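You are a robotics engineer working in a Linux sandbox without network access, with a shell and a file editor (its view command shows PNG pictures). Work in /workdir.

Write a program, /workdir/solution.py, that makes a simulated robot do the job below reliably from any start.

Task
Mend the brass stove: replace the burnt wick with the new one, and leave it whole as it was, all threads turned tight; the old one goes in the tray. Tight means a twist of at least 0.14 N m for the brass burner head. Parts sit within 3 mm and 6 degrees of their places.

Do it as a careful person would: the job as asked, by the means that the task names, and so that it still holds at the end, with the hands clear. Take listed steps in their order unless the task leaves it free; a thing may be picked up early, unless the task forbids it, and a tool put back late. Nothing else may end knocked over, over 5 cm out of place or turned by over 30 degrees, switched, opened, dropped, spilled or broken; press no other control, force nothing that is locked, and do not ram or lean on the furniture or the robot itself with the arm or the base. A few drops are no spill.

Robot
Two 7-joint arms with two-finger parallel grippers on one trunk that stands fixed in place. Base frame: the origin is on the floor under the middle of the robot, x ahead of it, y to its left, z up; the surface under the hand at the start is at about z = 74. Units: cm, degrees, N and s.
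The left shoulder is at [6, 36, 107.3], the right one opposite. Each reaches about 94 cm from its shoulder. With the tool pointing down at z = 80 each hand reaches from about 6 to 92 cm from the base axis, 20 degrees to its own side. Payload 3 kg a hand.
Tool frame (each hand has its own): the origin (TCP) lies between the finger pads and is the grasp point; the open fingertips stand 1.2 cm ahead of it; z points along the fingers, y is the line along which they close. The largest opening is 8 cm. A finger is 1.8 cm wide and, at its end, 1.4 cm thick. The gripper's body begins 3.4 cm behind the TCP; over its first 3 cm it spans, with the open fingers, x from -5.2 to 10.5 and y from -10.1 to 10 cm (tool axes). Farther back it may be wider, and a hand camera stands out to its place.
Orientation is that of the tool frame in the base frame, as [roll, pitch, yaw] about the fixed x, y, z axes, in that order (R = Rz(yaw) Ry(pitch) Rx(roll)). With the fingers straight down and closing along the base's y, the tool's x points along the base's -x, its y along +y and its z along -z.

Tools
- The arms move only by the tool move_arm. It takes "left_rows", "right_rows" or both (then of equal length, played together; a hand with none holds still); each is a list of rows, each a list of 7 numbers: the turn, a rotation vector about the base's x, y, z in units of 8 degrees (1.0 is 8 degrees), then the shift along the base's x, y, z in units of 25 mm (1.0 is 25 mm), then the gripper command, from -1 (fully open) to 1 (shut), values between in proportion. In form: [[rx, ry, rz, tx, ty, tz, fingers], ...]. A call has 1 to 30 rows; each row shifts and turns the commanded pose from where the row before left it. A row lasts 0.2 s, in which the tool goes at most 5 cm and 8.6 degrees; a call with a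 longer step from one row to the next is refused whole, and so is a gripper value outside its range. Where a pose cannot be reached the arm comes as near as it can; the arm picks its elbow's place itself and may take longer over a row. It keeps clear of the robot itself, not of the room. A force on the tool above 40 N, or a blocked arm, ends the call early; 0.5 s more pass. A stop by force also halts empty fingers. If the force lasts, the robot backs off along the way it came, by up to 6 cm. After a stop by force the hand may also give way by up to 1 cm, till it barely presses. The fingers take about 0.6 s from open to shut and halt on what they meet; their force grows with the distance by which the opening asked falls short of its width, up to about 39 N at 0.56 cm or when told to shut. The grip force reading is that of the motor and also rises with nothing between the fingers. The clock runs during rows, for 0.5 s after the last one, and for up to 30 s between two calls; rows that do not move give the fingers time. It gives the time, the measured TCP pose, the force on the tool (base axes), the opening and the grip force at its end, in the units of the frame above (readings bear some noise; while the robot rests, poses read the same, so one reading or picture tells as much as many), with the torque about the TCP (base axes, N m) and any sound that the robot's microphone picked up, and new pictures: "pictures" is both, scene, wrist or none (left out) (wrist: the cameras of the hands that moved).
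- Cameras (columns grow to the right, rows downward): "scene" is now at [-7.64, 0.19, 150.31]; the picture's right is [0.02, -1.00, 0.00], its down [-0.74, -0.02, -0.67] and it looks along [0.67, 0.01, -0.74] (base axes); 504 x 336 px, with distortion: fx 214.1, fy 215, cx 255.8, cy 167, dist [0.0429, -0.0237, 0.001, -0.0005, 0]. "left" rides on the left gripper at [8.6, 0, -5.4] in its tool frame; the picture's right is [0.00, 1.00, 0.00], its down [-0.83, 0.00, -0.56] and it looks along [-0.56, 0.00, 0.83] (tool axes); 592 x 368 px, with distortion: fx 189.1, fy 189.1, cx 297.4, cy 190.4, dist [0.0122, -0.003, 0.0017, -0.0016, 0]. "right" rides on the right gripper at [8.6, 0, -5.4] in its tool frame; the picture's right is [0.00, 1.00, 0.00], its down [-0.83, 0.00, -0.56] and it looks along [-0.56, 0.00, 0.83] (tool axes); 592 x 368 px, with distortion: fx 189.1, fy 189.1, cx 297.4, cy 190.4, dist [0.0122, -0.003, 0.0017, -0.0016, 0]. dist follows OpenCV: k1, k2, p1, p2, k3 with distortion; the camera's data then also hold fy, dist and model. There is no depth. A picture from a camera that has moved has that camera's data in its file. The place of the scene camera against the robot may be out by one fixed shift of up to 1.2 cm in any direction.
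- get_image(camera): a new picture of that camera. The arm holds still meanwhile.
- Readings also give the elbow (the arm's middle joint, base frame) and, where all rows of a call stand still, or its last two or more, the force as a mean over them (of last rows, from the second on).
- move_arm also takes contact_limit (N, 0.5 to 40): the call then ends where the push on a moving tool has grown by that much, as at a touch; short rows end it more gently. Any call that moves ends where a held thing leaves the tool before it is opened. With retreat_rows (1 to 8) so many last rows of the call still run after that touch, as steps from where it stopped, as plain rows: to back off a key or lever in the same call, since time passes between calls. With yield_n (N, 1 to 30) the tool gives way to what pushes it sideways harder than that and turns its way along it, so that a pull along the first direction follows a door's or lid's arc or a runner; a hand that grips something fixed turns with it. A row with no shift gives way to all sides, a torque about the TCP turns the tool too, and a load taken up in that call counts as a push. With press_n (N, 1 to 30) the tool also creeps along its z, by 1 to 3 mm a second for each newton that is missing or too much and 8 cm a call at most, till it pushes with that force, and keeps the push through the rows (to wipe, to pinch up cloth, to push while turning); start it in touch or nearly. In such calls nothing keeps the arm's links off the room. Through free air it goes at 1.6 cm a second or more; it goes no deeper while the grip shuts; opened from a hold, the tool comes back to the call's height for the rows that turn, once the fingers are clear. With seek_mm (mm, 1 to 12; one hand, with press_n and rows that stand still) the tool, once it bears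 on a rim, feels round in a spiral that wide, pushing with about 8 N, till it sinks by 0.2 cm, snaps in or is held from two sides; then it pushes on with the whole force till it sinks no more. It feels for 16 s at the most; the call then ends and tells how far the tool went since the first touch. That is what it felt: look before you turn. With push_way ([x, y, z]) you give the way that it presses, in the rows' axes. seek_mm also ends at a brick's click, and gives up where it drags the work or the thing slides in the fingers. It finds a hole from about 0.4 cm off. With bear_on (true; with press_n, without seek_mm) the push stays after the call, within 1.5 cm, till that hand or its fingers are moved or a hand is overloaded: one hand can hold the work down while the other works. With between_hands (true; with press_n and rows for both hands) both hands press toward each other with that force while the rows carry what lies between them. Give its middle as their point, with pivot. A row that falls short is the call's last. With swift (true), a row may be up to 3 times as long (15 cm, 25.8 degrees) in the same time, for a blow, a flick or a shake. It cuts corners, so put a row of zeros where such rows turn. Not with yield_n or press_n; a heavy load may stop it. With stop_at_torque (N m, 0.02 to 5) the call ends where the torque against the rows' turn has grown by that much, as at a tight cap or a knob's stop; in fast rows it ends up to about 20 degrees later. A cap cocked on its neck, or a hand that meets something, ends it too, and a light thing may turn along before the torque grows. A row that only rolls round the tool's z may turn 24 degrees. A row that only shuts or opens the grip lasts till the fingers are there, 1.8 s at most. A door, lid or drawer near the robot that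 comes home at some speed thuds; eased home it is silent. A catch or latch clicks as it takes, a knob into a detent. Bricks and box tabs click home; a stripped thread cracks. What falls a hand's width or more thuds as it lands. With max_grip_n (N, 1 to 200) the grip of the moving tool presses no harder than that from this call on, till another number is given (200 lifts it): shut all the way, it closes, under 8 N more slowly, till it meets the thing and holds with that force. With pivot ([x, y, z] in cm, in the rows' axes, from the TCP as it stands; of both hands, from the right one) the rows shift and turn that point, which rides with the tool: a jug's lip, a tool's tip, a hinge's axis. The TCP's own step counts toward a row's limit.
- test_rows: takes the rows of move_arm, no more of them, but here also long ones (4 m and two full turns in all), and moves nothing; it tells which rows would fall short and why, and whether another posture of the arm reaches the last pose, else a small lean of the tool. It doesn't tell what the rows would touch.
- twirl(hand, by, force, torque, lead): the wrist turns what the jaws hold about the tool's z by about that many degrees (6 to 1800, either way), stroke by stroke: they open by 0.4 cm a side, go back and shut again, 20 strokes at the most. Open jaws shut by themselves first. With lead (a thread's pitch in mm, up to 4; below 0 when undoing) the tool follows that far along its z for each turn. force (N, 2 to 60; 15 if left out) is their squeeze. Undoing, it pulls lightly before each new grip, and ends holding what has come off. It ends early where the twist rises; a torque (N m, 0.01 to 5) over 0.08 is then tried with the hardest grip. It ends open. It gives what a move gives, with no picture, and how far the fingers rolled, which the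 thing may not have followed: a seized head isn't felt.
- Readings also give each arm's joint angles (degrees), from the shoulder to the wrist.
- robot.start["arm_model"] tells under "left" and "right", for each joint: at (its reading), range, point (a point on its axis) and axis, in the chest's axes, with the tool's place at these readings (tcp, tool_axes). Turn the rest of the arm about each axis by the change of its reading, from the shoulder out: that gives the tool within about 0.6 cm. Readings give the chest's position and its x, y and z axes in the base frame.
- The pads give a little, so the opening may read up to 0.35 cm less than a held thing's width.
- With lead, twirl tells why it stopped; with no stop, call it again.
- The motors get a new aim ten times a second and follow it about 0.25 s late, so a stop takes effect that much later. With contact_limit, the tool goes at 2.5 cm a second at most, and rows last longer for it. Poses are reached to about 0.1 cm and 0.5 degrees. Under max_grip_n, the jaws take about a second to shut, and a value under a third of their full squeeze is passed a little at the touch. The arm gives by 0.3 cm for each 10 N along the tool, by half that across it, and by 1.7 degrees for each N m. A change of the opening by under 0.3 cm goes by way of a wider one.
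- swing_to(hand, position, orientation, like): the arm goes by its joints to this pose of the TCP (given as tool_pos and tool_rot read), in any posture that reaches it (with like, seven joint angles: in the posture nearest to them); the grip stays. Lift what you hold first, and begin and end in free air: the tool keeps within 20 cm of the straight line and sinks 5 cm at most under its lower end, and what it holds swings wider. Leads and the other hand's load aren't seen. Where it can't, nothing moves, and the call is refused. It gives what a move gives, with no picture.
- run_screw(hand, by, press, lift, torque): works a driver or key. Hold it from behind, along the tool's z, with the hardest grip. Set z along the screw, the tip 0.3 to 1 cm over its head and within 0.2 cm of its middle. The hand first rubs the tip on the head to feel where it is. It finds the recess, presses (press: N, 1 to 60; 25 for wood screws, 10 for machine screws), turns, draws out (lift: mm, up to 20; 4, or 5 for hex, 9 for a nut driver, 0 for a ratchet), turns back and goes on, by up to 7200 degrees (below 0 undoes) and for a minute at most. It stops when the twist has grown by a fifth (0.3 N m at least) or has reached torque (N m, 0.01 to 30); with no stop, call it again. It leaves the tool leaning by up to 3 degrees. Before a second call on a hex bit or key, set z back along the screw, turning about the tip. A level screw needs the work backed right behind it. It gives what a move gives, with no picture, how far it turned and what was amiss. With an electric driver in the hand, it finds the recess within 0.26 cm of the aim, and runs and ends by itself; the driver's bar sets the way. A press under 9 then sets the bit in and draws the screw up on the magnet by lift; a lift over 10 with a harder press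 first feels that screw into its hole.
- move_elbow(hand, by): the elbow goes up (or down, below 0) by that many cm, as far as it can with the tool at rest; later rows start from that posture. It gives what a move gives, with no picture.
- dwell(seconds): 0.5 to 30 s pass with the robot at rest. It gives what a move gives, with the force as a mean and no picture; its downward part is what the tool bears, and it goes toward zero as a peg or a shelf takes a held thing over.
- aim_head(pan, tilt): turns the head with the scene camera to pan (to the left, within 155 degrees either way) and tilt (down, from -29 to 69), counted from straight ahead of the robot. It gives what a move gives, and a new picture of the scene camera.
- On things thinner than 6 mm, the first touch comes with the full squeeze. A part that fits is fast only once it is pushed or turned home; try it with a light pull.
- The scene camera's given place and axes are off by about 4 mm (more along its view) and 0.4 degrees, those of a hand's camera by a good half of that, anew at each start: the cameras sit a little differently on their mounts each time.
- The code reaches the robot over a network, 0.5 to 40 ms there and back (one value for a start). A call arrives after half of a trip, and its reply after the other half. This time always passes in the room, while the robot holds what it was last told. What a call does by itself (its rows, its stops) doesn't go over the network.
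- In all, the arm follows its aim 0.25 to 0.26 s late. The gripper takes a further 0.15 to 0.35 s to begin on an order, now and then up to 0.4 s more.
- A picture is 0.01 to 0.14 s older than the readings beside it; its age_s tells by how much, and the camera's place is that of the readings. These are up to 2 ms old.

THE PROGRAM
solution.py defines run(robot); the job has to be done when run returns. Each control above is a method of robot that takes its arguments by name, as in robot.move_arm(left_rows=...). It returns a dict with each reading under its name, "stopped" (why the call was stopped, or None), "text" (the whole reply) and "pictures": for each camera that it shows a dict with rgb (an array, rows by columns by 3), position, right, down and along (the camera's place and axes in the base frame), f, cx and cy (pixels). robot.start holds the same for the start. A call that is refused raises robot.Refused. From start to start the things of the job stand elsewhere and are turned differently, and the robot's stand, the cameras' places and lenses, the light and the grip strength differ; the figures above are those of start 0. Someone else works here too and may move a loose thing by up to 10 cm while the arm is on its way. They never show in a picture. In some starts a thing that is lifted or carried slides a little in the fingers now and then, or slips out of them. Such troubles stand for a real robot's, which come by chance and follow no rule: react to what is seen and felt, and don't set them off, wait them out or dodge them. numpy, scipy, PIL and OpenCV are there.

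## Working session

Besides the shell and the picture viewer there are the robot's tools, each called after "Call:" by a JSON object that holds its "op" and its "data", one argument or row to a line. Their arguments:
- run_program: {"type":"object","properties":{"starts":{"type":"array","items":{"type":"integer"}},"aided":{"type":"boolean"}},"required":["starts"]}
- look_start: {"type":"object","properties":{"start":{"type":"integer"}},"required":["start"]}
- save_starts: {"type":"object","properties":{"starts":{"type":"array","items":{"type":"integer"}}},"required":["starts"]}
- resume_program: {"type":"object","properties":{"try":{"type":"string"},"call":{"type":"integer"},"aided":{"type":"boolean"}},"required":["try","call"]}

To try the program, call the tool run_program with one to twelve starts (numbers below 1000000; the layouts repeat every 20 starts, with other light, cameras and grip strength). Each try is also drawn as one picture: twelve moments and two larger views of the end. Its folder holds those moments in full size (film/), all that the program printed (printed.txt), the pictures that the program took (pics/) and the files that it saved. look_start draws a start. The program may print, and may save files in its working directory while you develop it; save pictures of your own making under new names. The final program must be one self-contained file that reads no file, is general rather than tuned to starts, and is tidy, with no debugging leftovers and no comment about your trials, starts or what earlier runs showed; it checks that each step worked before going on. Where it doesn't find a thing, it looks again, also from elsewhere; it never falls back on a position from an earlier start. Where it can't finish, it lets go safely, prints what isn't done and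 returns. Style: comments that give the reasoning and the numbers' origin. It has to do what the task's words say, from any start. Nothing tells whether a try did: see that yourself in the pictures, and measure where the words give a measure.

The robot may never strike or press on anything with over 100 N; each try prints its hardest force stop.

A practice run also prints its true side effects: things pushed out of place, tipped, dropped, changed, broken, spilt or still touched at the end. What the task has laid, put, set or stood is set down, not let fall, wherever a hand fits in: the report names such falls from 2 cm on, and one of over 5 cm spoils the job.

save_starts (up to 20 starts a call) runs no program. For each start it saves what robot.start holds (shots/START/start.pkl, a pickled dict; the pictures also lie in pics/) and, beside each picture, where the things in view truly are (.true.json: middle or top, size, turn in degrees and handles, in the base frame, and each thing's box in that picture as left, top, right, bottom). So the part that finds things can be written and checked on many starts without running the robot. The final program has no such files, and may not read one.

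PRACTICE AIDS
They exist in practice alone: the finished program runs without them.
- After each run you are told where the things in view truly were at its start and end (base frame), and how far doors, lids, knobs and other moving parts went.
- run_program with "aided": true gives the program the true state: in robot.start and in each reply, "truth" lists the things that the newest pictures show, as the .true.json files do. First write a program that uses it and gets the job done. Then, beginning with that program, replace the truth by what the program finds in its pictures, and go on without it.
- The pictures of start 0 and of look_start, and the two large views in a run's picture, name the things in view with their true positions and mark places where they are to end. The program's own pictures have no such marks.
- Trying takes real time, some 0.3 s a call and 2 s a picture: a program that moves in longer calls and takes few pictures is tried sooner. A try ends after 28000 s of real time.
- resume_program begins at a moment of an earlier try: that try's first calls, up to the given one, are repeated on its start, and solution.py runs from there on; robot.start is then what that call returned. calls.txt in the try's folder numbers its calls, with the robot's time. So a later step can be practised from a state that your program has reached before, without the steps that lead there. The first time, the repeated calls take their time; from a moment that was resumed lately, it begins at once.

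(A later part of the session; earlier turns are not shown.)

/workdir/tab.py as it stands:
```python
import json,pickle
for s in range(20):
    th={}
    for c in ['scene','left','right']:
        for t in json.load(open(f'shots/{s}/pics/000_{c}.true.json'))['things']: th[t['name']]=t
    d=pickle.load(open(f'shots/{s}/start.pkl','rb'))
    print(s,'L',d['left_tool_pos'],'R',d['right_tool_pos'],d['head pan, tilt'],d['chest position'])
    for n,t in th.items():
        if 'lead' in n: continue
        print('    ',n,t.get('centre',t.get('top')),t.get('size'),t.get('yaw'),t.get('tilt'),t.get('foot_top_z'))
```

View /workdir/view/a.png

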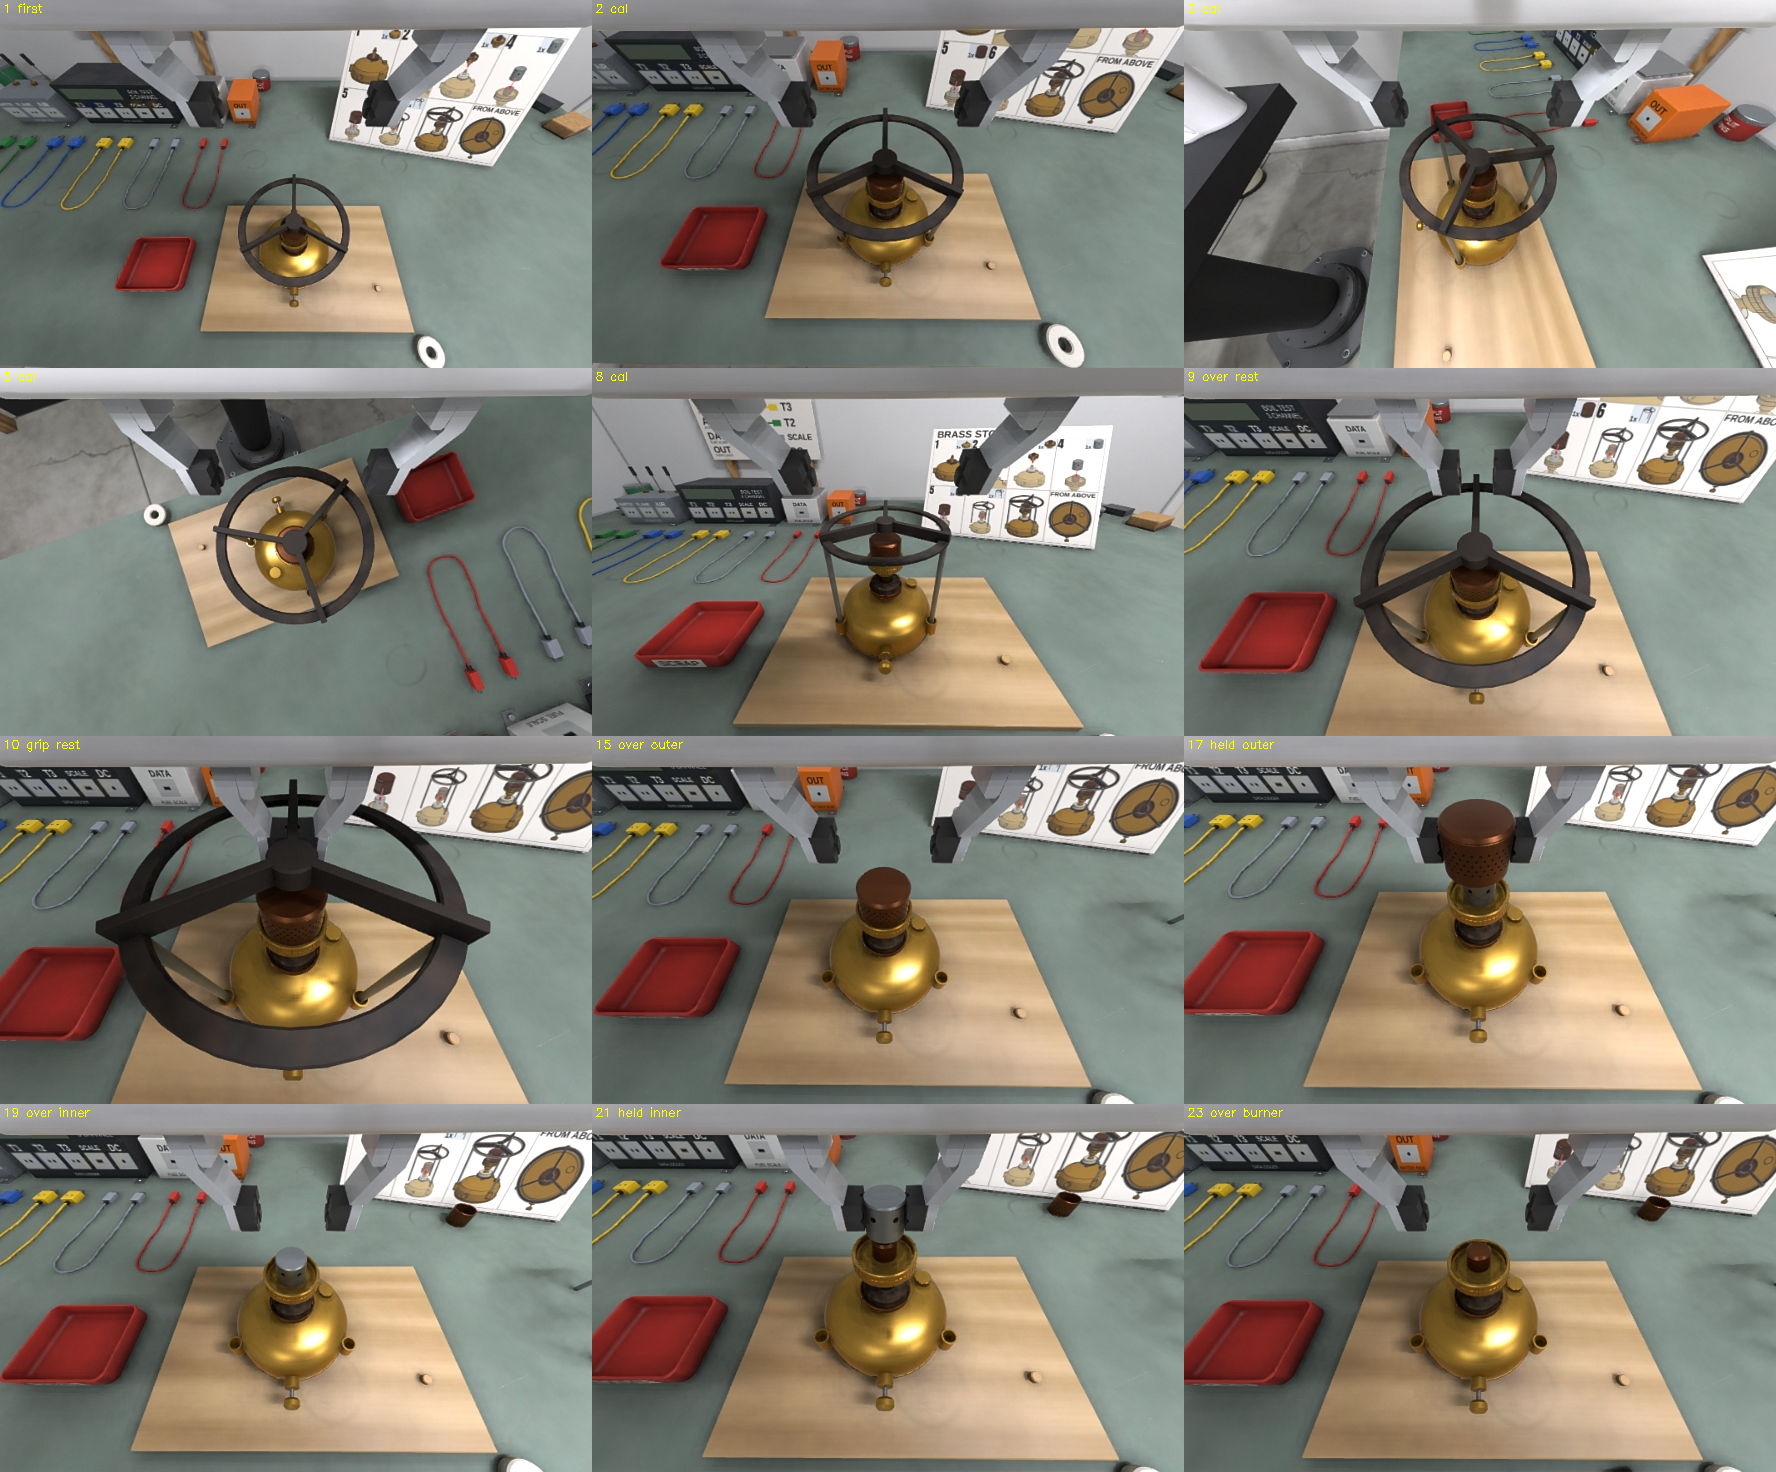

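View /workdir/view/b.png

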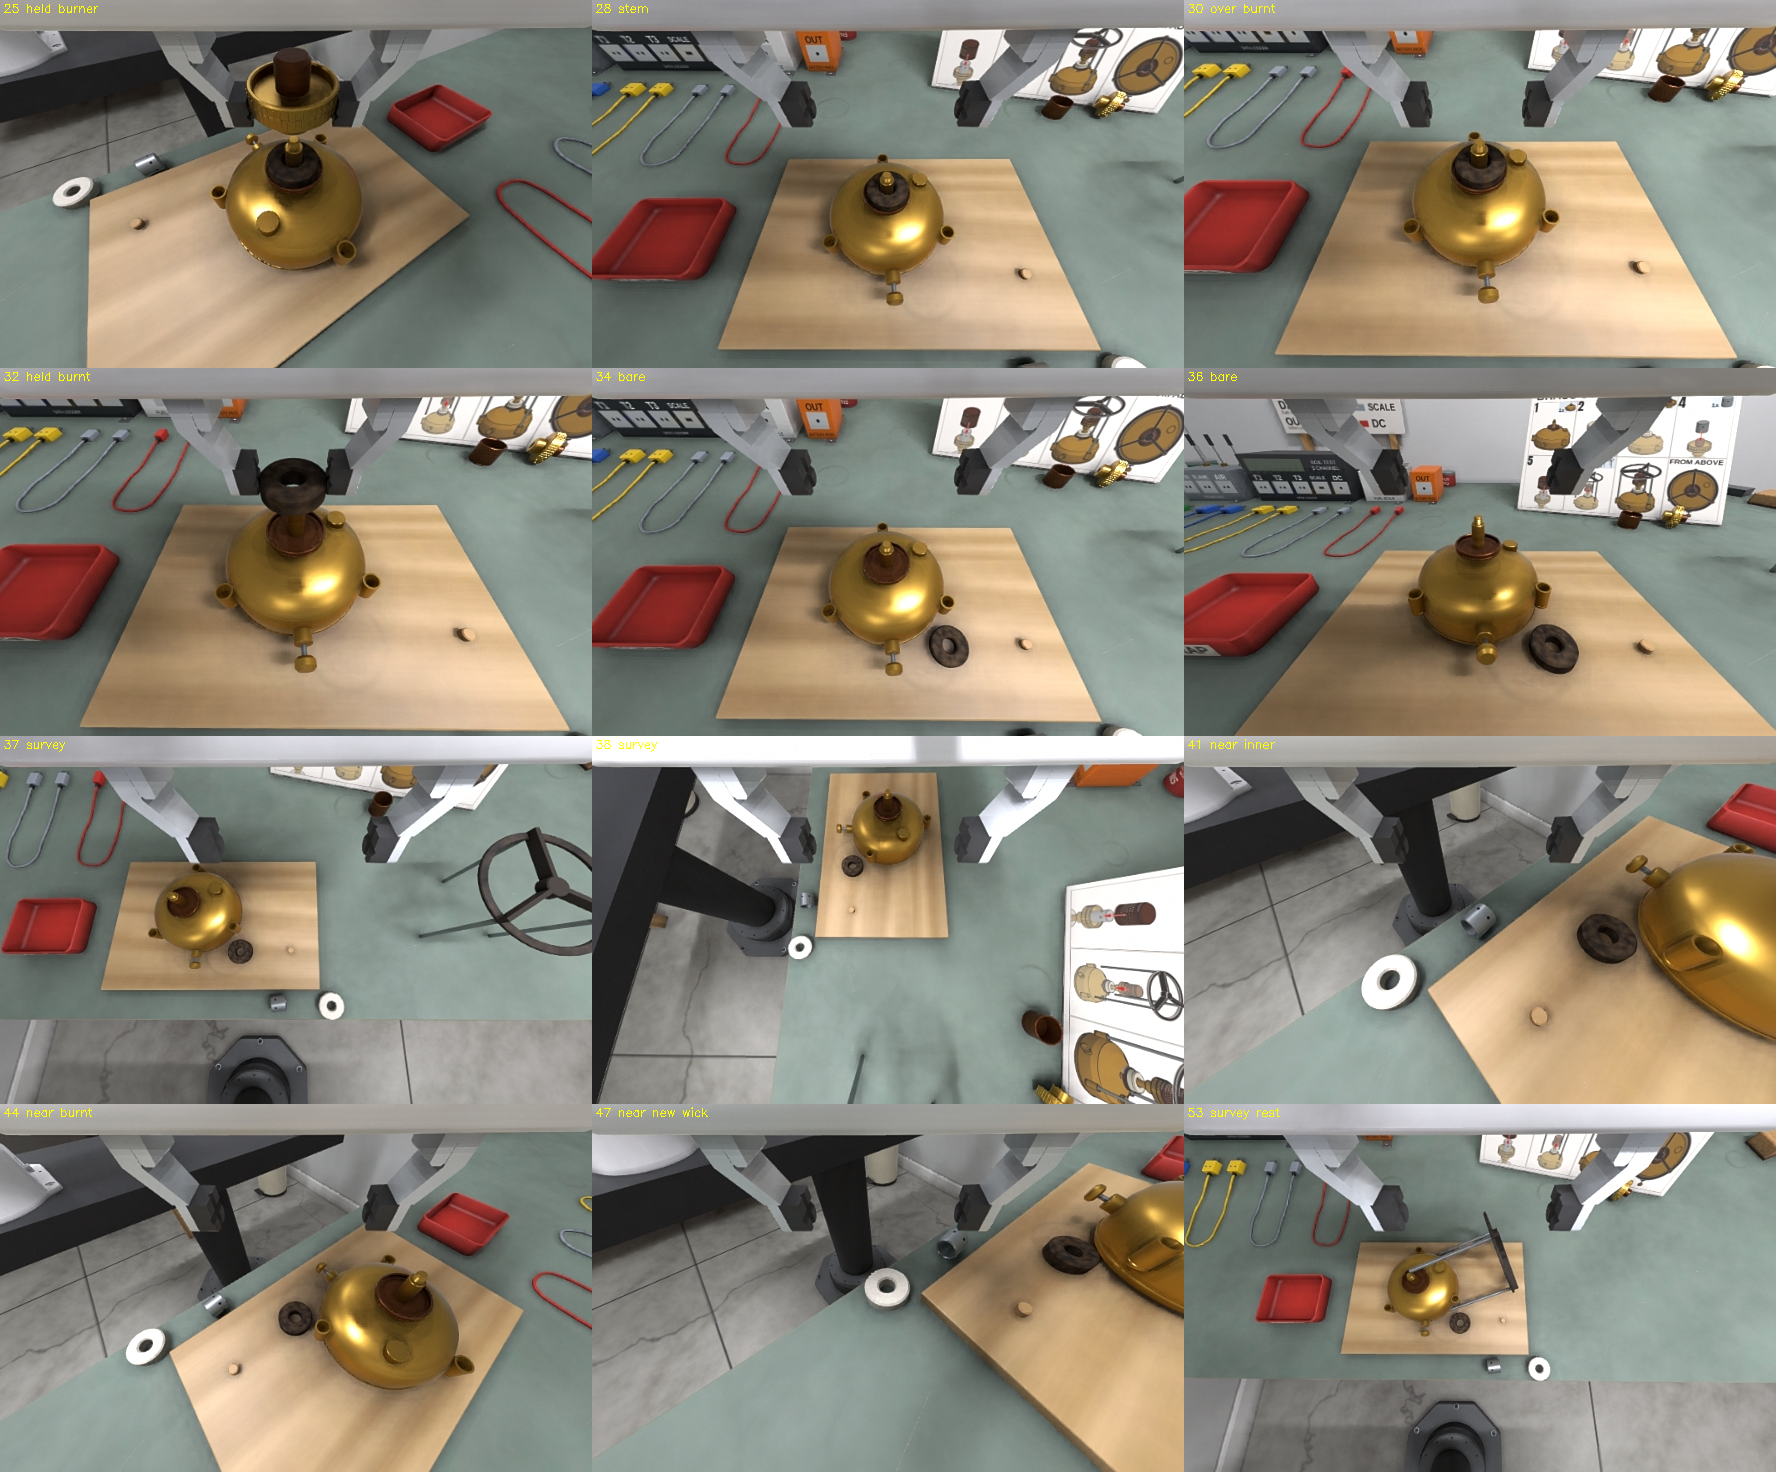

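```bash
cd /workdir && cat dev/a2.py | head -70; for s in 1 2 3 4 5 6 7 8; do echo == $s; grep -n -B2 -A4 '!!' runs/008_start$s/printed.txt | cut -c1-230; done
```

```text
class Fail(Exception): pass
def rz(a,v): return Rot.from_euler('z',a,degrees=True).apply(v)
def axis(H):
    t=H.where('tank'); a=t['yaw']+90
    return (np.array(t['centre'])+rz(a,[0.83,0,0]))[:2],a
def inhand(H,key):
    t=H.where(key); return H.rot.inv().apply(np.array(t['centre'])-H.pos),t['tilt'],t['yaw']
def check(H,key,ref,tag):
    H.look(); h=inhand(H,key)
    if np.linalg.norm(h[0]-ref[0])>0.25 or abs(h[1]-ref[1])>2:
        print('!!SLIDE',key,tag,'t',H.last['time'],ref,'->',h,'op',H.opening,'at',H.pos)
    if H.opening<0.2:
        H.robot.dwell(seconds=2); H.robot.get_image(camera='scene'); H.look(key)
        raise Fail(key)
    return h
def pick(H,key,z,gap,yaw=0,off=(0,0,0),force=200,lift=97,over=None):
    for k in range(3):
        c=np.array(H.where(key)['centre'])+off
        H.go([*c[:2],over or max(z+7,93)],yaw,(0,0),gap=gap); H.look()
        c2=np.array(H.where(key)['centre'])+off
        if np.linalg.norm(c2-c)<0.5: break
        print('!!MOVED',key,c,c2,H.last['time'])
    H.go([*c2[:2],z+2.5]); H.up(z,contact_limit=5)
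    H.grip(0,max_grip_n=force); H.look(); h=inhand(H,key); print('grip',key,h,H.opening,H.read('finger_force'),H.last['time'])
    H.up(z+2.5,step=0.6); h=check(H,key,h,'first')
    H.up(lift); return check(H,key,h,'lifted')
def put(H,key,h,xy,foot,gap,yaw=0,off=(0,0,0),above=2.,back=97):
    H.go([*(np.array(xy)+off[:2]),H.aim[2]],yaw); h=check(H,key,h,'carried')
    z=foot+H.pos[2]-H.where(key)['foot_top_z'][0]
    H.up(z+above); h=check(H,key,h,'lowered')
    c=np.array(H.where(key)['centre'])
    H.go(H.aim+[*(xy-c[:2]),0])
    H.up(z-0.3,step=0.25,contact_limit=3); print('put',key,'dz %.2f'%(H.pos[2]-z))
    H.grip(gap); H.up(H.aim[2]+2,step=1); H.up(back); H.look(); t=H.where(key); print('   ',t['centre'],t['tilt'])
def job(robot):
    R=Hand(robot,'right'); L=Hand(robot,'left')
    for t in robot.start['truth']: R.seen[t['name']]=t
    first=dict(R.seen)
    L.seen=R.seen
    L.go([45,45,115],0,(0,0))
    R.go([45,-45,115],0,(0,0))
    robot.aim_head(pan=0,tilt=50)
    S=np.array(R.where('burner')['centre'][:2])
    R.go([*(S+[0,-20]),108]); R.look()
    for yaw in (0,60,120):
        R.go([*S,97],yaw); R.look()
    R.go(yaw=0)
    for n,t in first.items():
        if 'centre' in t and np.linalg.norm(np.array(t['centre'])-R.seen[n]['centre'])>0.5: print('!!MOVED early',n,t['centre'],R.seen[n]['centre'])
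    S=np.array(R.where('burner')['centre'][:2])
    P=dict(rest=S+[0,-48],outer=S+[8,-30],inner=S+[1,-31],head=S+[-6,-31])
    W=np.array(R.where('new wick')['centre'][:2]); zs=74
    if W[1]-S[1]<-22: P.update(outer=S+[6,-17],inner=S+[0,-17],head=S+[-5.9,-14.1]); zs=75.2
    h=pick(R,'rest',91.0,1.8,off=(2.15,0,0),lift=105)
    put(R,'rest',h,P['rest'],74,2,off=np.array([2.15,0,0]))
    h=pick(R,'outer',88.4,5.2,force=200); put(R,'outer',h,P['outer'],zs,5.2)
    h=pick(R,'inner',88.35,3.6,force=200); put(R,'inner',h,P['inner'],zs,3.6)
    w=R.where('new wick')
    h=pick(R,'new wick',max(w['foot_top_z'][0]+1.8,76.6 if w['tilt']>5 else 0),6,yaw=90,force=15,lift=93)
    put(R,'new wick',h,S+[-12,-26],74,6,yaw=90)
    S=np.array(R.where('burner')['centre'][:2])
    h=pick(R,'inner',zs+1.95,3.6); put(R,'inner',h,S,86.4,3.6)
    h=pick(R,'outer',zs+2.0,5.2); put(R,'outer',h,S,86.4,5.2,above=2.6)
    S=np.array(R.where('burner')['centre'][:2]); a=axis(R)[1]
    h=pick(R,'rest',87.4,1.8,off=(2.15,0,0),lift=105)
    put(R,'rest',h,S+[0.05,0],77.6,2,yaw=a,off=np.array([2.15,0,0]),above=3)
def run(robot):
    try: job(robot)
    except Fail as e: print('FAIL',e)
== 1
1:!!MOVED early red plug [85.2, 14.0, 74.6] [85.2, 8.0, 74.6]
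2-grip rest (array([ 2.12, -0.02,  6.34]), 0, -90.0) 0.47 35.1 23.8
3-put rest dz 0.05
4-    [55.4, -60.3, 81.0] 0
5-grip outer (array([-0.2 , -0.01,  0.47]), 0, -90.0) 3.68 35.2 47.0
== 2
== 3
6-    [73.5, -37.2, 75.4] 0
7-grip inner (array([-0.04, -0.01,  1.04]), 0, -90.0) 2.17 21.9 67.4
8:!!STOP    t75 [ 66.39 -37.95  82.89] [-180.0, 0.0, 179.9] F [ 0.   0.1 -0.2] T [ 0.01 -0.03  0.02] op 0.0 17.3 stopped in row 7 (right hand): the force on the tool passed its limit at 40 N (the readings are from after the ['hear
9:!!SLIDE inner lowered t 74.7 (array([-0.07, -0.03,  1.04]), 0, -74.0) -> (array([ 3.29, -1.26,  7.79]), 90, -69.0) op 0.0 at [ 66.39 -37.95  82.89]
10-      * small inner cap [63.1, -39.2, 75.1] -69.0 90 in hand [ 3.29 -1.26  7.79]
11-FAIL inner
== 4
== 5
12-    [58.5, -42.9, 74.6] 0
13-grip inner (array([-1.5 ,  5.93,  0.85]), 0, -91.0) 0.01 18.8 109.4
14:!!SLIDE inner first t 111.0 (array([-1.5 ,  5.93,  0.85]), 0, -91.0) -> (array([-1.48,  6.  ,  3.35]), 0, -91.0) op 0.01 at [ 70.42 -34.    79.64]
15-      * small inner cap [71.9, -28.0, 76.3] -91.0 0 in hand [-1.48  6.    3.35]
16-FAIL inner
== 6
== 7
1:!!MOVED early red plug [80.2, 29.0, 74.6] [80.2, 23.0, 74.6]
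2-grip rest (array([ 2.18, -0.01,  6.49]), 0, -90.0) 0.5 35.0 22.4
3-put rest dz 0.02
4-    [50.4, -44.9, 81.0] 0
5-grip outer (array([-0.04,  0.02,  0.59]), 0, -90.0) 3.65 35.2 45.4
--
16-    [50.6, 3.0, 87.5] 0
17-grip outer (array([ 0.03, -0.01,  0.46]), 0, -90.0) 3.68 35.1 124.9
18:!!STOP    t130 [50.52  2.62 96.89] [-179.7, -0.1, -180.0] F [-0.1 -0.3  0.3] T [ 0.03 -0.01 -0.03] op 0.0 25.9 stopped in row 6 (right hand): the held thing left the tool; the commanded pose is now the measured one ['heard: thu
19:!!SLIDE outer carried t 130.2 (array([ 0.06, -0.03,  0.52]), 0, -90.0) -> (array([-5.82, -6.51, 20.31]), 180, 150.0) op 0.0 at [50.52  2.62 96.89]
20-      * drilled outer cap [56.3, -4.0, 76.6] 150.0 180 in hand [-5.82 -6.51 20.31]
21-FAIL outer
== 8
3-    [60.6, -59.9, 81.0] 0
4-grip outer (array([0.  , 0.03, 0.45]), 0, -90.0) 3.69 42.2 45.3
5:!!SLIDE outer carried t 50.7 (array([0.02, 0.04, 0.5 ]), 0, -90.0) -> (array([-0.38, -1.45, 17.01]), 1, -90.0) op 2.67 at [ 68.45 -42.05  97.01]
6:!!STOP    t52 [ 68.5  -41.96  94.39] [-180.0, -0.3, -180.0] F [0.1 0.1 1.7] T [0.01 0.   0.  ] op 0.0 32.7 stopped in row 1 (right hand): the held thing left the tool; the commanded pose is now the measured one 
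7:!!SLIDE outer lowered t 51.8 (array([-0.38, -1.45, 17.01]), 1, -90.0) -> (array([-0.4 , -1.64, 18.99]), 0, -90.0) op 0.0 at [ 68.5  -41.96  94.39]
8-      * drilled outer cap [68.8, -43.6, 75.4] -90.0 0 in hand [-0.4  -1.64 18.99]
9-FAIL outer
```

```bash
cd /workdir && for s in 9 10 11 12 13 14 15 16 17 18; do echo == $s; grep -n '!!' runs/009_start$s/printed.txt | cut -c1-230; done; ls runs/009_start9; python3 tab.py
```

```text
== 9
1:!!REACH   t21 [66.26  0.93 97.94] [-179.9, -29.9, -109.2] F [-0.5  0.2  0. ] T [-0.02 -0.02  0.01] op 8.01 0.0  ['right hand out of reach, approached as far as the arm can: row 2 (row 2: the arm is stretched; short by 0.3 cm and
== 10
1:!!REACH   t22 [67.26 -5.53 97.9 ] [180.0, -29.8, -140.1] F [ 0.4  0.2 -0.3] T [-0.03 -0.01  0.03] op 7.99 0.1  ['right hand out of reach, approached as far as the arm can: row 6 (row 6: the arm is stretched; short by 0.5 cm and 
== 11
== 12
== 13
1:!!REACH   t22 [61.44  5.58 97.96] [-180.0, -29.9, -116.0] F [-0.4  0.   0.5] T [ 0.   -0.02  0.01] op 8.02 0.1  ['right hand out of reach, approached as far as the arm can: row 3 (row 3: the arm is stretched; short by 0.5 cm and
== 14
== 15
== 16
== 17
== 18
calls.txt
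film
film.png
log.pkl
pics
printed.txt
solution.py
0 L [63.76, 17.65, 111.57] R [44.63, -32.28, 115.8] [1.3, 48.0] [-0.01, 0.01, 107.29]
     new wick [48.9, -31.3, 75.5] [3.8, 3.8, 1.2] 170.0 34 [73.6, 77.3]
     drilled outer cap [60.5, -12.0, 87.9] [3.7, 3.7, 2.9] -90.0 0 [86.4, 89.3]
     three legged pot rest [60.6, -12.0, 84.6] [14.0, 13.9, 14.0] -90.0 0 [77.6, 91.6]
     brass burner head [60.5, -12.0, 86.2] [4.4, 4.4, 3.6] -90.0 0 [84.4, 88.0]
     burnt wick [60.5, -12.0, 82.6] [3.8, 3.8, 1.2] -90.0 0 [82.0, 83.2]
     scrap tray [59.0, 16.2, 74.4] [10.4, 8.4] -61.0 None None
     tray [59.0, 16.2, 75.3] [11.0, 9.0, 2.6] -61.0 0 [74.0, 76.6]
1 L [64.25, 10.39, 109.3] R [52.72, -41.55, 108.3] [-2.8, 48.0] [-0.0, -0.01, 107.3]
     new wick [49.0, -32.3, 75.3] [3.8, 3.8, 1.2] -60.0 24 [73.7, 76.8]
     drilled outer cap [55.5, -12.0, 87.9] [3.7, 3.7, 2.9] -90.0 0 [86.4, 89.3]
     three legged pot rest [55.6, -12.0, 84.6] [14.0, 13.9, 14.0] -90.0 0 [77.6, 91.6]
     brass burner head [55.5, -12.0, 86.2] [4.4, 4.4, 3.6] -90.0 0 [84.4, 88.0]
     burnt wick [55.5, -12.0, 82.6] [3.8, 3.8, 1.2] -90.0 0 [82.0, 83.2]
     scrap tray [50.2, 16.7, 74.4] [10.4, 8.4] -110.0 None None
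     tray [50.2, 16.7, 75.3] [11.0, 9.0, 2.6] -110.0 0 [74.0, 76.6]
     brass stove tank [54.7, -12.0, 80.1] [12.8, 16.1, 9.9] -90.0 0 [75.2, 85.1]
     red plug [85.2, 14.0, 74.6] [1.3, 1.3, 4.6] -90.0 90 [74.0, 75.3]
     grey plug [85.1, 28.0, 74.5] [1.7, 1.0, 4.5] -90.0 90 [74.0, 75.0]
     brass stove project board [54.5, -14.0, 75.0] [34.0, 22.0, 2.0] -90.0 0 [74.0, 76.0]
2 L [63.78, 22.46, 108.21] R [63.38, -24.26, 107.55] [7.4, 45.7] [-0.01, -0.01, 107.3]
     new wick [62.3, -18.6, 75.8] [3.8, 3.8, 1.2] -56.0 0 [75.2, 76.4]
     drilled outer cap [65.5, -2.0, 87.9] [3.7, 3.7, 2.9] -90.0 0 [86.4, 89.3]
     three legged pot rest [65.6, -2.0, 84.6] [14.0, 13.9, 14.0] -90.0 0 [77.6, 91.6]
     brass burner head [65.5, -2.0, 86.2] [4.4, 4.4, 3.6] -90.0 0 [84.4, 88.0]
     burnt wick [65.5, -2.0, 82.6] [3.8, 3.8, 1.2] -90.0 0 [82.0, 83.2]
     scrap tray [64.7, 21.0, 74.4] [10.4, 8.4] -100.0 None None
     tray [64.7, 21.0, 75.3] [11.0, 9.0, 2.6] -100.0 0 [74.0, 76.6]
     brass stove tank [64.7, -2.0, 80.1] [12.8, 16.1, 9.9] -90.0 0 [75.2, 85.1]
     brass stove project board [64.5, -4.0, 75.0] [34.0, 22.0, 2.0] -90.0 0 [74.0, 76.0]
3 L [59.65, 18.83, 115.74] R [44.39, -26.26, 105.32] [2.0, 42.7] [0.0, -0.01, 107.3]
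     new wick [66.4, -18.1, 75.8] [3.8, 3.8, 1.2] -151.0 0 [75.2, 76.4]
     drilled outer cap [65.5, -7.0, 87.9] [3.7, 3.7, 2.9] -90.0 0 [86.4, 89.3]
     three legged pot rest [65.6, -7.0, 84.6] [14.0, 13.9, 14.0] -90.0 0 [77.6, 91.6]
     brass burner head [65.5, -7.0, 86.2] [4.4, 4.4, 3.6] -90.0 0 [84.4, 88.0]
     burnt wick [65.5, -7.0, 82.6] [3.8, 3.8, 1.2] -90.0 0 [82.0, 83.2]
     scrap tray [64.1, 20.1, 74.4] [10.4, 8.4] -107.0 None None
     brass stove tank [64.7, -7.0, 80.1] [12.8, 16.1, 9.9] -90.0 0 [75.2, 85.1]
     brass stove project board [64.5, -9.0, 75.0] [34.0, 22.0, 2.0] -90.0 0 [74.0, 76.0]
     tray [64.1, 20.1, 75.3] [11.0, 9.0, 2.6] -107.0 0 [74.0, 76.6]
4 L [63.25, 17.68, 111.31] R [57.45, -33.17, 109.02] [-8.1, 47.5] [0.0, 0.01, 107.29]
     new wick [47.0, -32.5, 75.2] [3.8, 3.8, 1.2] 13.0 23 [73.8, 76.7]
     drilled outer cap [55.5, -12.0, 87.9] [3.7, 3.7, 2.9] -90.0 0 [86.4, 89.3]
     three legged pot rest [55.6, -12.0, 84.6] [14.0, 13.9, 14.0] -90.0 0 [77.6, 91.6]
     brass burner head [55.5, -12.0, 86.2] [4.4, 4.4, 3.6] -90.0 0 [84.4, 88.0]
     burnt wick [55.5, -12.0, 82.6] [3.8, 3.8, 1.2] -90.0 0 [82.0, 83.2]
     scrap tray [51.3, 14.4, 74.4] [10.4, 8.4] -66.0 None None
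     brass stove tank [54.7, -12.0, 80.1] [12.8, 16.1, 9.9] -90.0 0 [75.2, 85.1]
     tray [51.3, 14.4, 75.3] [11.0, 9.0, 2.6] -66.0 0 [74.0, 76.6]
     brass stove leaflet [86.2, -40.7, 87.3] [42.0, 19.3, 26.5] -99.0 0 [74.0, 100.5]
     brass stove project board [54.5, -14.0, 75.0] [34.0, 22.0, 2.0] -90.0 0 [74.0, 76.0]
     red plug [85.2, 8.0, 74.6] [1.3, 1.3, 4.6] -90.0 90 [74.0, 75.3]
     grey plug [85.1, 22.0, 74.5] [1.7, 1.0, 4.5] -90.0 90 [74.0, 75.0]
5 L [33.22, 4.88, 114.23] R [52.96, -32.45, 106.42] [-6.4, 41.7] [-0.0, -0.01, 107.32]
     new wick [68.2, -42.3, 74.6] [3.8, 3.8, 1.2] -85.0 0 [74.0, 75.2]
     drilled outer cap [70.5, -17.0, 87.9] [3.7, 3.7, 2.9] -90.0 0 [86.4, 89.3]
     three legged pot rest [70.6, -17.0, 84.6] [14.0, 13.9, 14.0] -90.0 0 [77.6, 91.6]
     brass burner head [70.5, -17.0, 86.2] [4.4, 4.4, 3.6] -90.0 0 [84.4, 88.0]
     burnt wick [70.5, -17.0, 82.6] [3.8, 3.8, 1.2] -90.0 0 [82.0, 83.2]
     scrap tray [63.3, 10.4, 74.4] [10.4, 8.4] -73.0 None None
     brass stove tank [69.7, -17.0, 80.1] [12.8, 16.1, 9.9] -90.0 0 [75.2, 85.1]
     brass stove project board [69.5, -19.0, 75.0] [34.0, 22.0, 2.0] -90.0 0 [74.0, 76.0]
6 L [63.17, 22.84, 113.26] R [56.25, -24.23, 110.32] [-3.8, 47.3] [-0.0, -0.0, 107.3]
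     new wick [51.2, -14.9, 75.8] [3.8, 3.8, 1.2] -81.0 0 [75.2, 76.4]
     drilled outer cap [60.5, -2.0, 87.9] [3.7, 3.7, 2.9] -90.0 0 [86.4, 89.3]
     three legged pot rest [60.6, -2.0, 84.6] [14.0, 13.9, 14.0] -90.0 0 [77.6, 91.6]
     brass burner head [60.5, -2.0, 86.2] [4.4, 4.4, 3.6] -90.0 0 [84.4, 88.0]
     burnt wick [60.5, -2.0, 82.6] [3.8, 3.8, 1.2] -90.0 0 [82.0, 83.2]
     scrap tray [58.5, 22.1, 74.4] [10.4, 8.4] -75.0 None None
     tray [58.5, 22.1, 75.3] [11.0, 9.0, 2.6] -75.0 0 [74.0, 76.6]
     brass stove tank [59.7, -2.0, 80.1] [12.8, 16.1, 9.9] -90.0 0 [75.2, 85.1]
     brass stove project board [59.5, -4.0, 75.0] [34.0, 22.0, 2.0] -90.0 0 [74.0, 76.0]
     brass stove leaflet [89.7, -13.3, 87.3] [42.0, 19.3, 26.5] -90.0 0 [74.0, 100.5]
7 L [53.63, 30.71, 110.81] R [51.14, -20.7, 111.42] [-0.3, 50.4] [0.0, -0.0, 107.3]
     new wick [43.6, -23.6, 74.6] [3.8, 3.8, 1.2] 24.0 0 [74.0, 75.2]
     drilled outer cap [50.5, 3.0, 87.9] [3.7, 3.7, 2.9] -90.0 0 [86.4, 89.3]
     three legged pot rest [50.6, 3.0, 84.6] [14.0, 13.9, 14.0] -90.0 0 [77.6, 91.6]
     brass burner head [50.5, 3.0, 86.2] [4.4, 4.4, 3.6] -90.0 0 [84.4, 88.0]
     burnt wick [50.5, 3.0, 82.6] [3.8, 3.8, 1.2] -90.0 0 [82.0, 83.2]
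     scrap tray [44.5, 27.0, 74.4] [10.4, 8.4] -91.0 None None
     tray [44.5, 27.0, 75.3] [11.0, 9.0, 2.6] -91.0 0 [74.0, 76.6]
     brass stove tank [49.7, 3.0, 80.1] [12.8, 16.1, 9.9] -90.0 0 [75.2, 85.1]
     brass stove leaflet [82.7, -24.1, 87.3] [42.0, 19.3, 26.5] -103.0 0 [74.0, 100.5]
     brass stove project board [49.5, 1.0, 75.0] [34.0, 22.0, 2.0] -90.0 0 [74.0, 76.0]
     red plug [80.2, 29.0, 74.6] [1.3, 1.3, 4.6] -90.0 90 [74.0, 75.3]
8 L [57.26, 15.68, 110.49] R [50.01, -28.47, 113.42] [-8.9, 47.1] [0.01, -0.0, 107.3]
     new wick [46.3, -27.0, 74.6] [3.8, 3.8, 1.2] -125.0 0 [74.0, 75.2]
     drilled outer cap [60.5, -12.0, 87.9] [3.7, 3.7, 2.9] -90.0 0 [86.4, 89.3]
     three legged pot rest [60.6, -12.0, 84.6] [14.0, 13.9, 14.0] -90.0 0 [77.6, 91.6]
     brass burner head [60.5, -12.0, 86.2] [4.4, 4.4, 3.6] -90.0 0 [84.4, 88.0]
     burnt wick [60.5, -12.0, 82.6] [3.8, 3.8, 1.2] -90.0 0 [82.0, 83.2]
     scrap tray [58.4, 16.0, 74.4] [10.4, 8.4] -120.0 None None
     tray [58.4, 16.0, 75.3] [11.0, 9.0, 2.6] -120.0 0 [74.0, 76.6]
     brass stove tank [59.7, -12.0, 80.1] [12.8, 16.1, 9.9] -90.0 0 [75.2, 85.1]
     brass stove project board [59.5, -14.0, 75.0] [34.0, 22.0, 2.0] -90.0 0 [74.0, 76.0]
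9 L [53.73, 22.1, 108.37] R [50.05, -28.29, 115.93] [2.9, 45.8] [0.0, -0.01, 107.3]
     new wick [51.2, -22.6, 74.6] [3.8, 3.8, 1.2] -21.0 0 [74.0, 75.2]
     drilled outer cap [65.5, -2.0, 87.9] [3.7, 3.7, 2.9] -90.0 0 [86.4, 89.3]
     three legged pot rest [65.6, -2.0, 84.6] [14.0, 13.9, 14.0] -90.0 0 [77.6, 91.6]
     brass burner head [65.5, -2.0, 86.2] [4.4, 4.4, 3.6] -90.0 0 [84.4, 88.0]
     burnt wick [65.5, -2.0, 82.6] [3.8, 3.8, 1.2] -90.0 0 [82.0, 83.2]
     scrap tray [63.5, 23.3, 74.4] [10.4, 8.4] -90.0 None None
     tray [63.5, 23.3, 75.3] [11.0, 9.0, 2.6] -90.0 0 [74.0, 76.6]
     brass stove tank [64.7, -2.0, 80.1] [12.8, 16.1, 9.9] -90.0 0 [75.2, 85.1]
     brass stove project board [64.5, -4.0, 75.0] [34.0, 22.0, 2.0] -90.0 0 [74.0, 76.0]
10 L [65.85, 21.04, 109.23] R [57.75, -24.6, 111.16] [5.8, 44.0] [-0.02, -0.01, 107.29]
     new wick [64.0, -21.7, 75.8] [3.8, 3.8, 1.2] 99.0 0 [75.2, 76.4]
     drilled outer cap [65.5, -7.0, 87.9] [3.7, 3.7, 2.9] -90.0 0 [86.4, 89.3]
     three legged pot rest [65.6, -7.0, 84.6] [14.0, 13.9, 14.0] -90.0 0 [77.6, 91.6]
     brass burner head [65.5, -7.0, 86.2] [4.4, 4.4, 3.6] -90.0 0 [84.4, 88.0]
     burnt wick [65.5, -7.0, 82.6] [3.8, 3.8, 1.2] -90.0 0 [82.0, 83.2]
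     scrap tray [60.4, 18.7, 74.4] [10.4, 8.4] -73.0 None None
     tray [60.4, 18.7, 75.3] [11.0, 9.0, 2.6] -73.0 0 [74.0, 76.6]
     brass stove tank [64.7, -7.0, 80.1] [12.8, 16.1, 9.9] -90.0 0 [75.2, 85.1]
     brass stove project board [64.5, -9.0, 75.0] [34.0, 22.0, 2.0] -90.0 0 [74.0, 76.0]
11 L [61.54, 19.06, 115.74] R [56.07, -39.95, 110.74] [2.1, 47.5] [-0.0, 0.0, 107.3]
     new wick [58.2, -25.8, 75.8] [3.8, 3.8, 1.2] 82.0 0 [75.2, 76.4]
     drilled outer cap [55.5, -12.0, 87.9] [3.7, 3.7, 2.9] -90.0 0 [86.4, 89.3]
     three legged pot rest [55.6, -12.0, 84.6] [14.0, 13.9, 14.0] -90.0 0 [77.6, 91.6]
     brass burner head [55.5, -12.0, 86.2] [4.4, 4.4, 3.6] -90.0 0 [84.4, 88.0]
     burnt wick [55.5, -12.0, 82.6] [3.8, 3.8, 1.2] -90.0 0 [82.0, 83.2]
     scrap tray [54.2, 15.6, 74.4] [10.4, 8.4] -82.0 None None
     tray [54.2, 15.6, 75.3] [11.0, 9.0, 2.6] -82.0 0 [74.0, 76.6]
     brass stove tank [54.7, -12.0, 80.1] [12.8, 16.1, 9.9] -90.0 0 [75.2, 85.1]
     brass stove project board [54.5, -14.0, 75.0] [34.0, 22.0, 2.0] -90.0 0 [74.0, 76.0]
12 L [51.01, 12.91, 113.52] R [48.36, -30.28, 111.26] [-3.7, 46.8] [0.0, 0.02, 107.29]
     new wick [46.3, -27.5, 74.6] [3.8, 3.8, 1.2] -71.0 0 [74.0, 75.2]
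     drilled outer cap [60.5, -12.0, 87.9] [3.7, 3.7, 2.9] -90.0 0 [86.4, 89.3]
     three legged pot rest [60.6, -12.0, 84.6] [14.0, 13.9, 14.0] -90.0 0 [77.6, 91.6]
     brass burner head [60.5, -12.0, 86.2] [4.4, 4.4, 3.6] -90.0 0 [84.4, 88.0]
     burnt wick [60.5, -12.0, 82.6] [3.8, 3.8, 1.2] -90.0 0 [82.0, 83.2]
     scrap tray [58.1, 15.2, 74.4] [10.4, 8.4] -104.0 None None
     tray [58.1, 15.2, 75.3] [11.0, 9.0, 2.6] -104.0 0 [74.0, 76.6]
     brass stove tank [59.7, -12.0, 80.1] [12.8, 16.1, 9.9] -90.0 0 [75.2, 85.1]
     brass stove project board [59.5, -14.0, 75.0] [34.0, 22.0, 2.0] -90.0 0 [74.0, 76.0]
13 L [57.79, 22.59, 112.87] R [50.93, -13.39, 105.68] [-0.1, 45.9] [0.01, 0.02, 107.3]
     new wick [54.3, -20.8, 74.6] [3.8, 3.8, 1.2] 123.0 0 [74.0, 75.2]
     drilled outer cap [60.5, 3.0, 87.9] [3.7, 3.7, 2.9] -90.0 0 [86.4, 89.3]
     three legged pot rest [60.6, 3.0, 84.6] [14.0, 13.9, 14.0] -90.0 0 [77.6, 91.6]
     brass burner head [60.5, 3.0, 86.2] [4.4, 4.4, 3.6] -90.0 0 [84.4, 88.0]
     burnt wick [60.5, 3.0, 82.6] [3.8, 3.8, 1.2] -90.0 0 [82.0, 83.2]
     scrap tray [59.9, 29.9, 74.4] [10.4, 8.4] -108.0 None None
     brass stove tank [59.7, 3.0, 80.1] [12.8, 16.1, 9.9] -90.0 0 [75.2, 85.1]
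     brass stove project board [59.5, 1.0, 75.0] [34.0, 22.0, 2.0] -90.0 0 [74.0, 76.0]
     tray [59.9, 29.9, 75.3] [11.0, 9.0, 2.6] -108.0 0 [74.0, 76.6]
14 L [65.19, 16.2, 108.66] R [44.27, -29.75, 110.6] [1.8, 50.7] [-0.0, 0.01, 107.29]
     new wick [43.1, -24.1, 75.6] [3.8, 3.8, 1.2] -37.0 43 [73.4, 77.8]
     drilled outer cap [55.5, -12.0, 87.9] [3.7, 3.7, 2.9] -90.0 0 [86.4, 89.3]
     three legged pot rest [55.6, -12.0, 84.6] [14.0, 13.9, 14.0] -90.0 0 [77.6, 91.6]
     brass burner head [55.5, -12.0, 86.2] [4.4, 4.4, 3.6] -90.0 0 [84.4, 88.0]
     burnt wick [55.5, -12.0, 82.6] [3.8, 3.8, 1.2] -90.0 0 [82.0, 83.2]
     scrap tray [49.9, 13.1, 74.4] [10.4, 8.4] -57.0 None None
     tray [49.9, 13.1, 75.3] [11.0, 9.0, 2.6] -57.0 0 [74.0, 76.6]
     brass stove tank [54.7, -12.0, 80.1] [12.8, 16.1, 9.9] -90.0 0 [75.2, 85.1]
     red plug [85.2, 8.0, 74.6] [1.3, 1.3, 4.6] -90.0 90 [74.0, 75.3]
     grey plug [85.1, 28.0, 74.5] [1.7, 1.0, 4.5] -90.0 90 [74.0, 75.0]
     brass stove project board [54.5, -14.0, 75.0] [34.0, 22.0, 2.0] -90.0 0 [74.0, 76.0]
15 L [57.17, 21.33, 110.79] R [58.43, -31.38, 110.81] [6.6, 49.0] [0.01, 0.02, 107.3]
     new wick [46.9, -19.1, 75.8] [3.8, 3.8, 1.2] 50.0 0 [75.2, 76.4]
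     drilled outer cap [55.5, -7.0, 87.9] [3.7, 3.7, 2.9] -90.0 0 [86.4, 89.3]
     three legged pot rest [55.6, -7.0, 84.6] [14.0, 13.9, 14.0] -90.0 0 [77.6, 91.6]
     brass burner head [55.5, -7.0, 86.2] [4.4, 4.4, 3.6] -90.0 0 [84.4, 88.0]
     burnt wick [55.5, -7.0, 82.6] [3.8, 3.8, 1.2] -90.0 0 [82.0, 83.2]
     scrap tray [47.4, 16.2, 74.4] [10.4, 8.4] -95.0 None None
     tray [47.4, 16.2, 75.3] [11.0, 9.0, 2.6] -95.0 0 [74.0, 76.6]
     brass stove leaflet [86.2, -20.5, 87.3] [42.0, 19.3, 26.5] -87.0 0 [74.0, 100.5]
     brass stove tank [54.7, -7.0, 80.1] [12.8, 16.1, 9.9] -90.0 0 [75.2, 85.1]
     brass stove project board [54.5, -9.0, 75.0] [34.0, 22.0, 2.0] -90.0 0 [74.0, 76.0]
16 L [56.62, 23.62, 112.99] R [52.91, -26.34, 114.19] [-3.9, 45.5] [0.01, -0.0, 107.31]
     new wick [48.8, -18.9, 75.8] [3.8, 3.8, 1.2] 99.0 0 [75.2, 76.4]
     drilled outer cap [60.5, -2.0, 87.9] [3.7, 3.7, 2.9] -90.0 0 [86.4, 89.3]
     three legged pot rest [60.6, -2.0, 84.6] [14.0, 13.9, 14.0] -90.0 0 [77.6, 91.6]
     brass burner head [60.5, -2.0, 86.2] [4.4, 4.4, 3.6] -90.0 0 [84.4, 88.0]
     burnt wick [60.5, -2.0, 82.6] [3.8, 3.8, 1.2] -90.0 0 [82.0, 83.2]
     scrap tray [60.9, 23.3, 74.4] [10.4, 8.4] -85.0 None None
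     tray [60.9, 23.3, 75.3] [11.0, 9.0, 2.6] -85.0 0 [74.0, 76.6]
     brass stove tank [59.7, -2.0, 80.1] [12.8, 16.1, 9.9] -90.0 0 [75.2, 85.1]
17 L [54.18, 14.39, 111.89] R [55.53, -25.69, 108.5] [1.1, 56.1] [-0.01, -0.01, 107.29]
     new wick [47.2, -33.1, 74.6] [3.8, 3.8, 1.2] -1.0 0 [74.0, 75.2]
     drilled outer cap [55.5, -7.0, 87.9] [3.7, 3.7, 2.9] -90.0 0 [86.4, 89.3]
     three legged pot rest [55.6, -7.0, 84.6] [14.0, 13.9, 14.0] -90.0 0 [77.6, 91.6]
     brass burner head [55.5, -7.0, 86.2] [4.4, 4.4, 3.6] -90.0 0 [84.4, 88.0]
     burnt wick [55.5, -7.0, 82.6] [3.8, 3.8, 1.2] -90.0 0 [82.0, 83.2]
     scrap tray [54.8, 19.1, 74.4] [10.4, 8.4] -102.0 None None
     brass stove tank [54.7, -7.0, 80.1] [12.8, 16.1, 9.9] -90.0 0 [75.2, 85.1]
     tray [54.8, 19.1, 75.3] [11.0, 9.0, 2.6] -102.0 0 [74.0, 76.6]
     brass stove project board [54.5, -9.0, 75.0] [34.0, 22.0, 2.0] -90.0 0 [74.0, 76.0]
     brass stove leaflet [87.5, -33.5, 87.3] [42.0, 19.3, 26.5] -95.0 0 [74.0, 100.5]
18 L [57.31, 21.26, 109.73] R [51.18, -24.16, 106.59] [-2.0, 47.8] [-0.01, -0.0, 107.3]
     new wick [46.3, -29.0, 74.6] [3.8, 3.8, 1.2] -49.0 0 [74.0, 75.2]
     drilled outer cap [55.5, -7.0, 87.9] [3.7, 3.7, 2.9] -90.0 0 [86.4, 89.3]
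     three legged pot rest [55.6, -7.0, 84.6] [14.0, 13.9, 14.0] -90.0 0 [77.6, 91.6]
     brass burner head [55.5, -7.0, 86.2] [4.4, 4.4, 3.6] -90.0 0 [84.4, 88.0]
     burnt wick [55.5, -7.0, 82.6] [3.8, 3.8, 1.2] -90.0 0 [82.0, 83.2]
     scrap tray [48.0, 21.1, 74.4] [10.4, 8.4] -94.0 None None
     brass stove tank [54.7, -7.0, 80.1] [12.8, 16.1, 9.9] -90.0 0 [75.2, 85.1]
     brass stove project board [54.5, -9.0, 75.0] [34.0, 22.0, 2.0] -90.0 0 [74.0, 76.0]
     tray [48.0, 21.1, 75.3] [11.0, 9.0, 2.6] -94.0 0 [74.0, 76.6]
     brass stove leaflet [87.7, -19.2, 87.3] [42.0, 19.3, 26.5] -80.0 0 [74.0, 100.5]
     red plug [85.2, 19.0, 74.6] [1.3, 1.3, 4.6] -90.0 90 [74.0, 75.3]
19 L [54.7, 23.21, 111.87] R [49.46, -20.34, 114.0] [-0.4, 45.3] [0.0, 0.03, 107.31]
     new wick [67.7, -14.0, 75.8] [3.8, 3.8, 1.2] -11.0 0 [75.2, 76.4]
     drilled outer cap [65.5, -2.0, 87.9] [3.7, 3.7, 2.9] -90.0 0 [86.4, 89.3]
     three legged pot rest [65.6, -2.0, 84.6] [14.0, 13.9, 14.0] -90.0 0 [77.6, 91.6]
     brass burner head [65.5, -2.0, 86.2] [4.4, 4.4, 3.6] -90.0 0 [84.4, 88.0]
     burnt wick [65.5, -2.0, 82.6] [3.8, 3.8, 1.2] -90.0 0 [82.0, 83.2]
     scrap tray [60.6, 24.2, 74.4] [10.4, 8.4] -83.0 None None
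     tray [60.6, 24.2, 75.3] [11.0, 9.0, 2.6] -83.0 0 [74.0, 76.6]
     brass stove tank [64.7, -2.0, 80.1] [12.8, 16.1, 9.9] -90.0 0 [75.2, 85.1]
```

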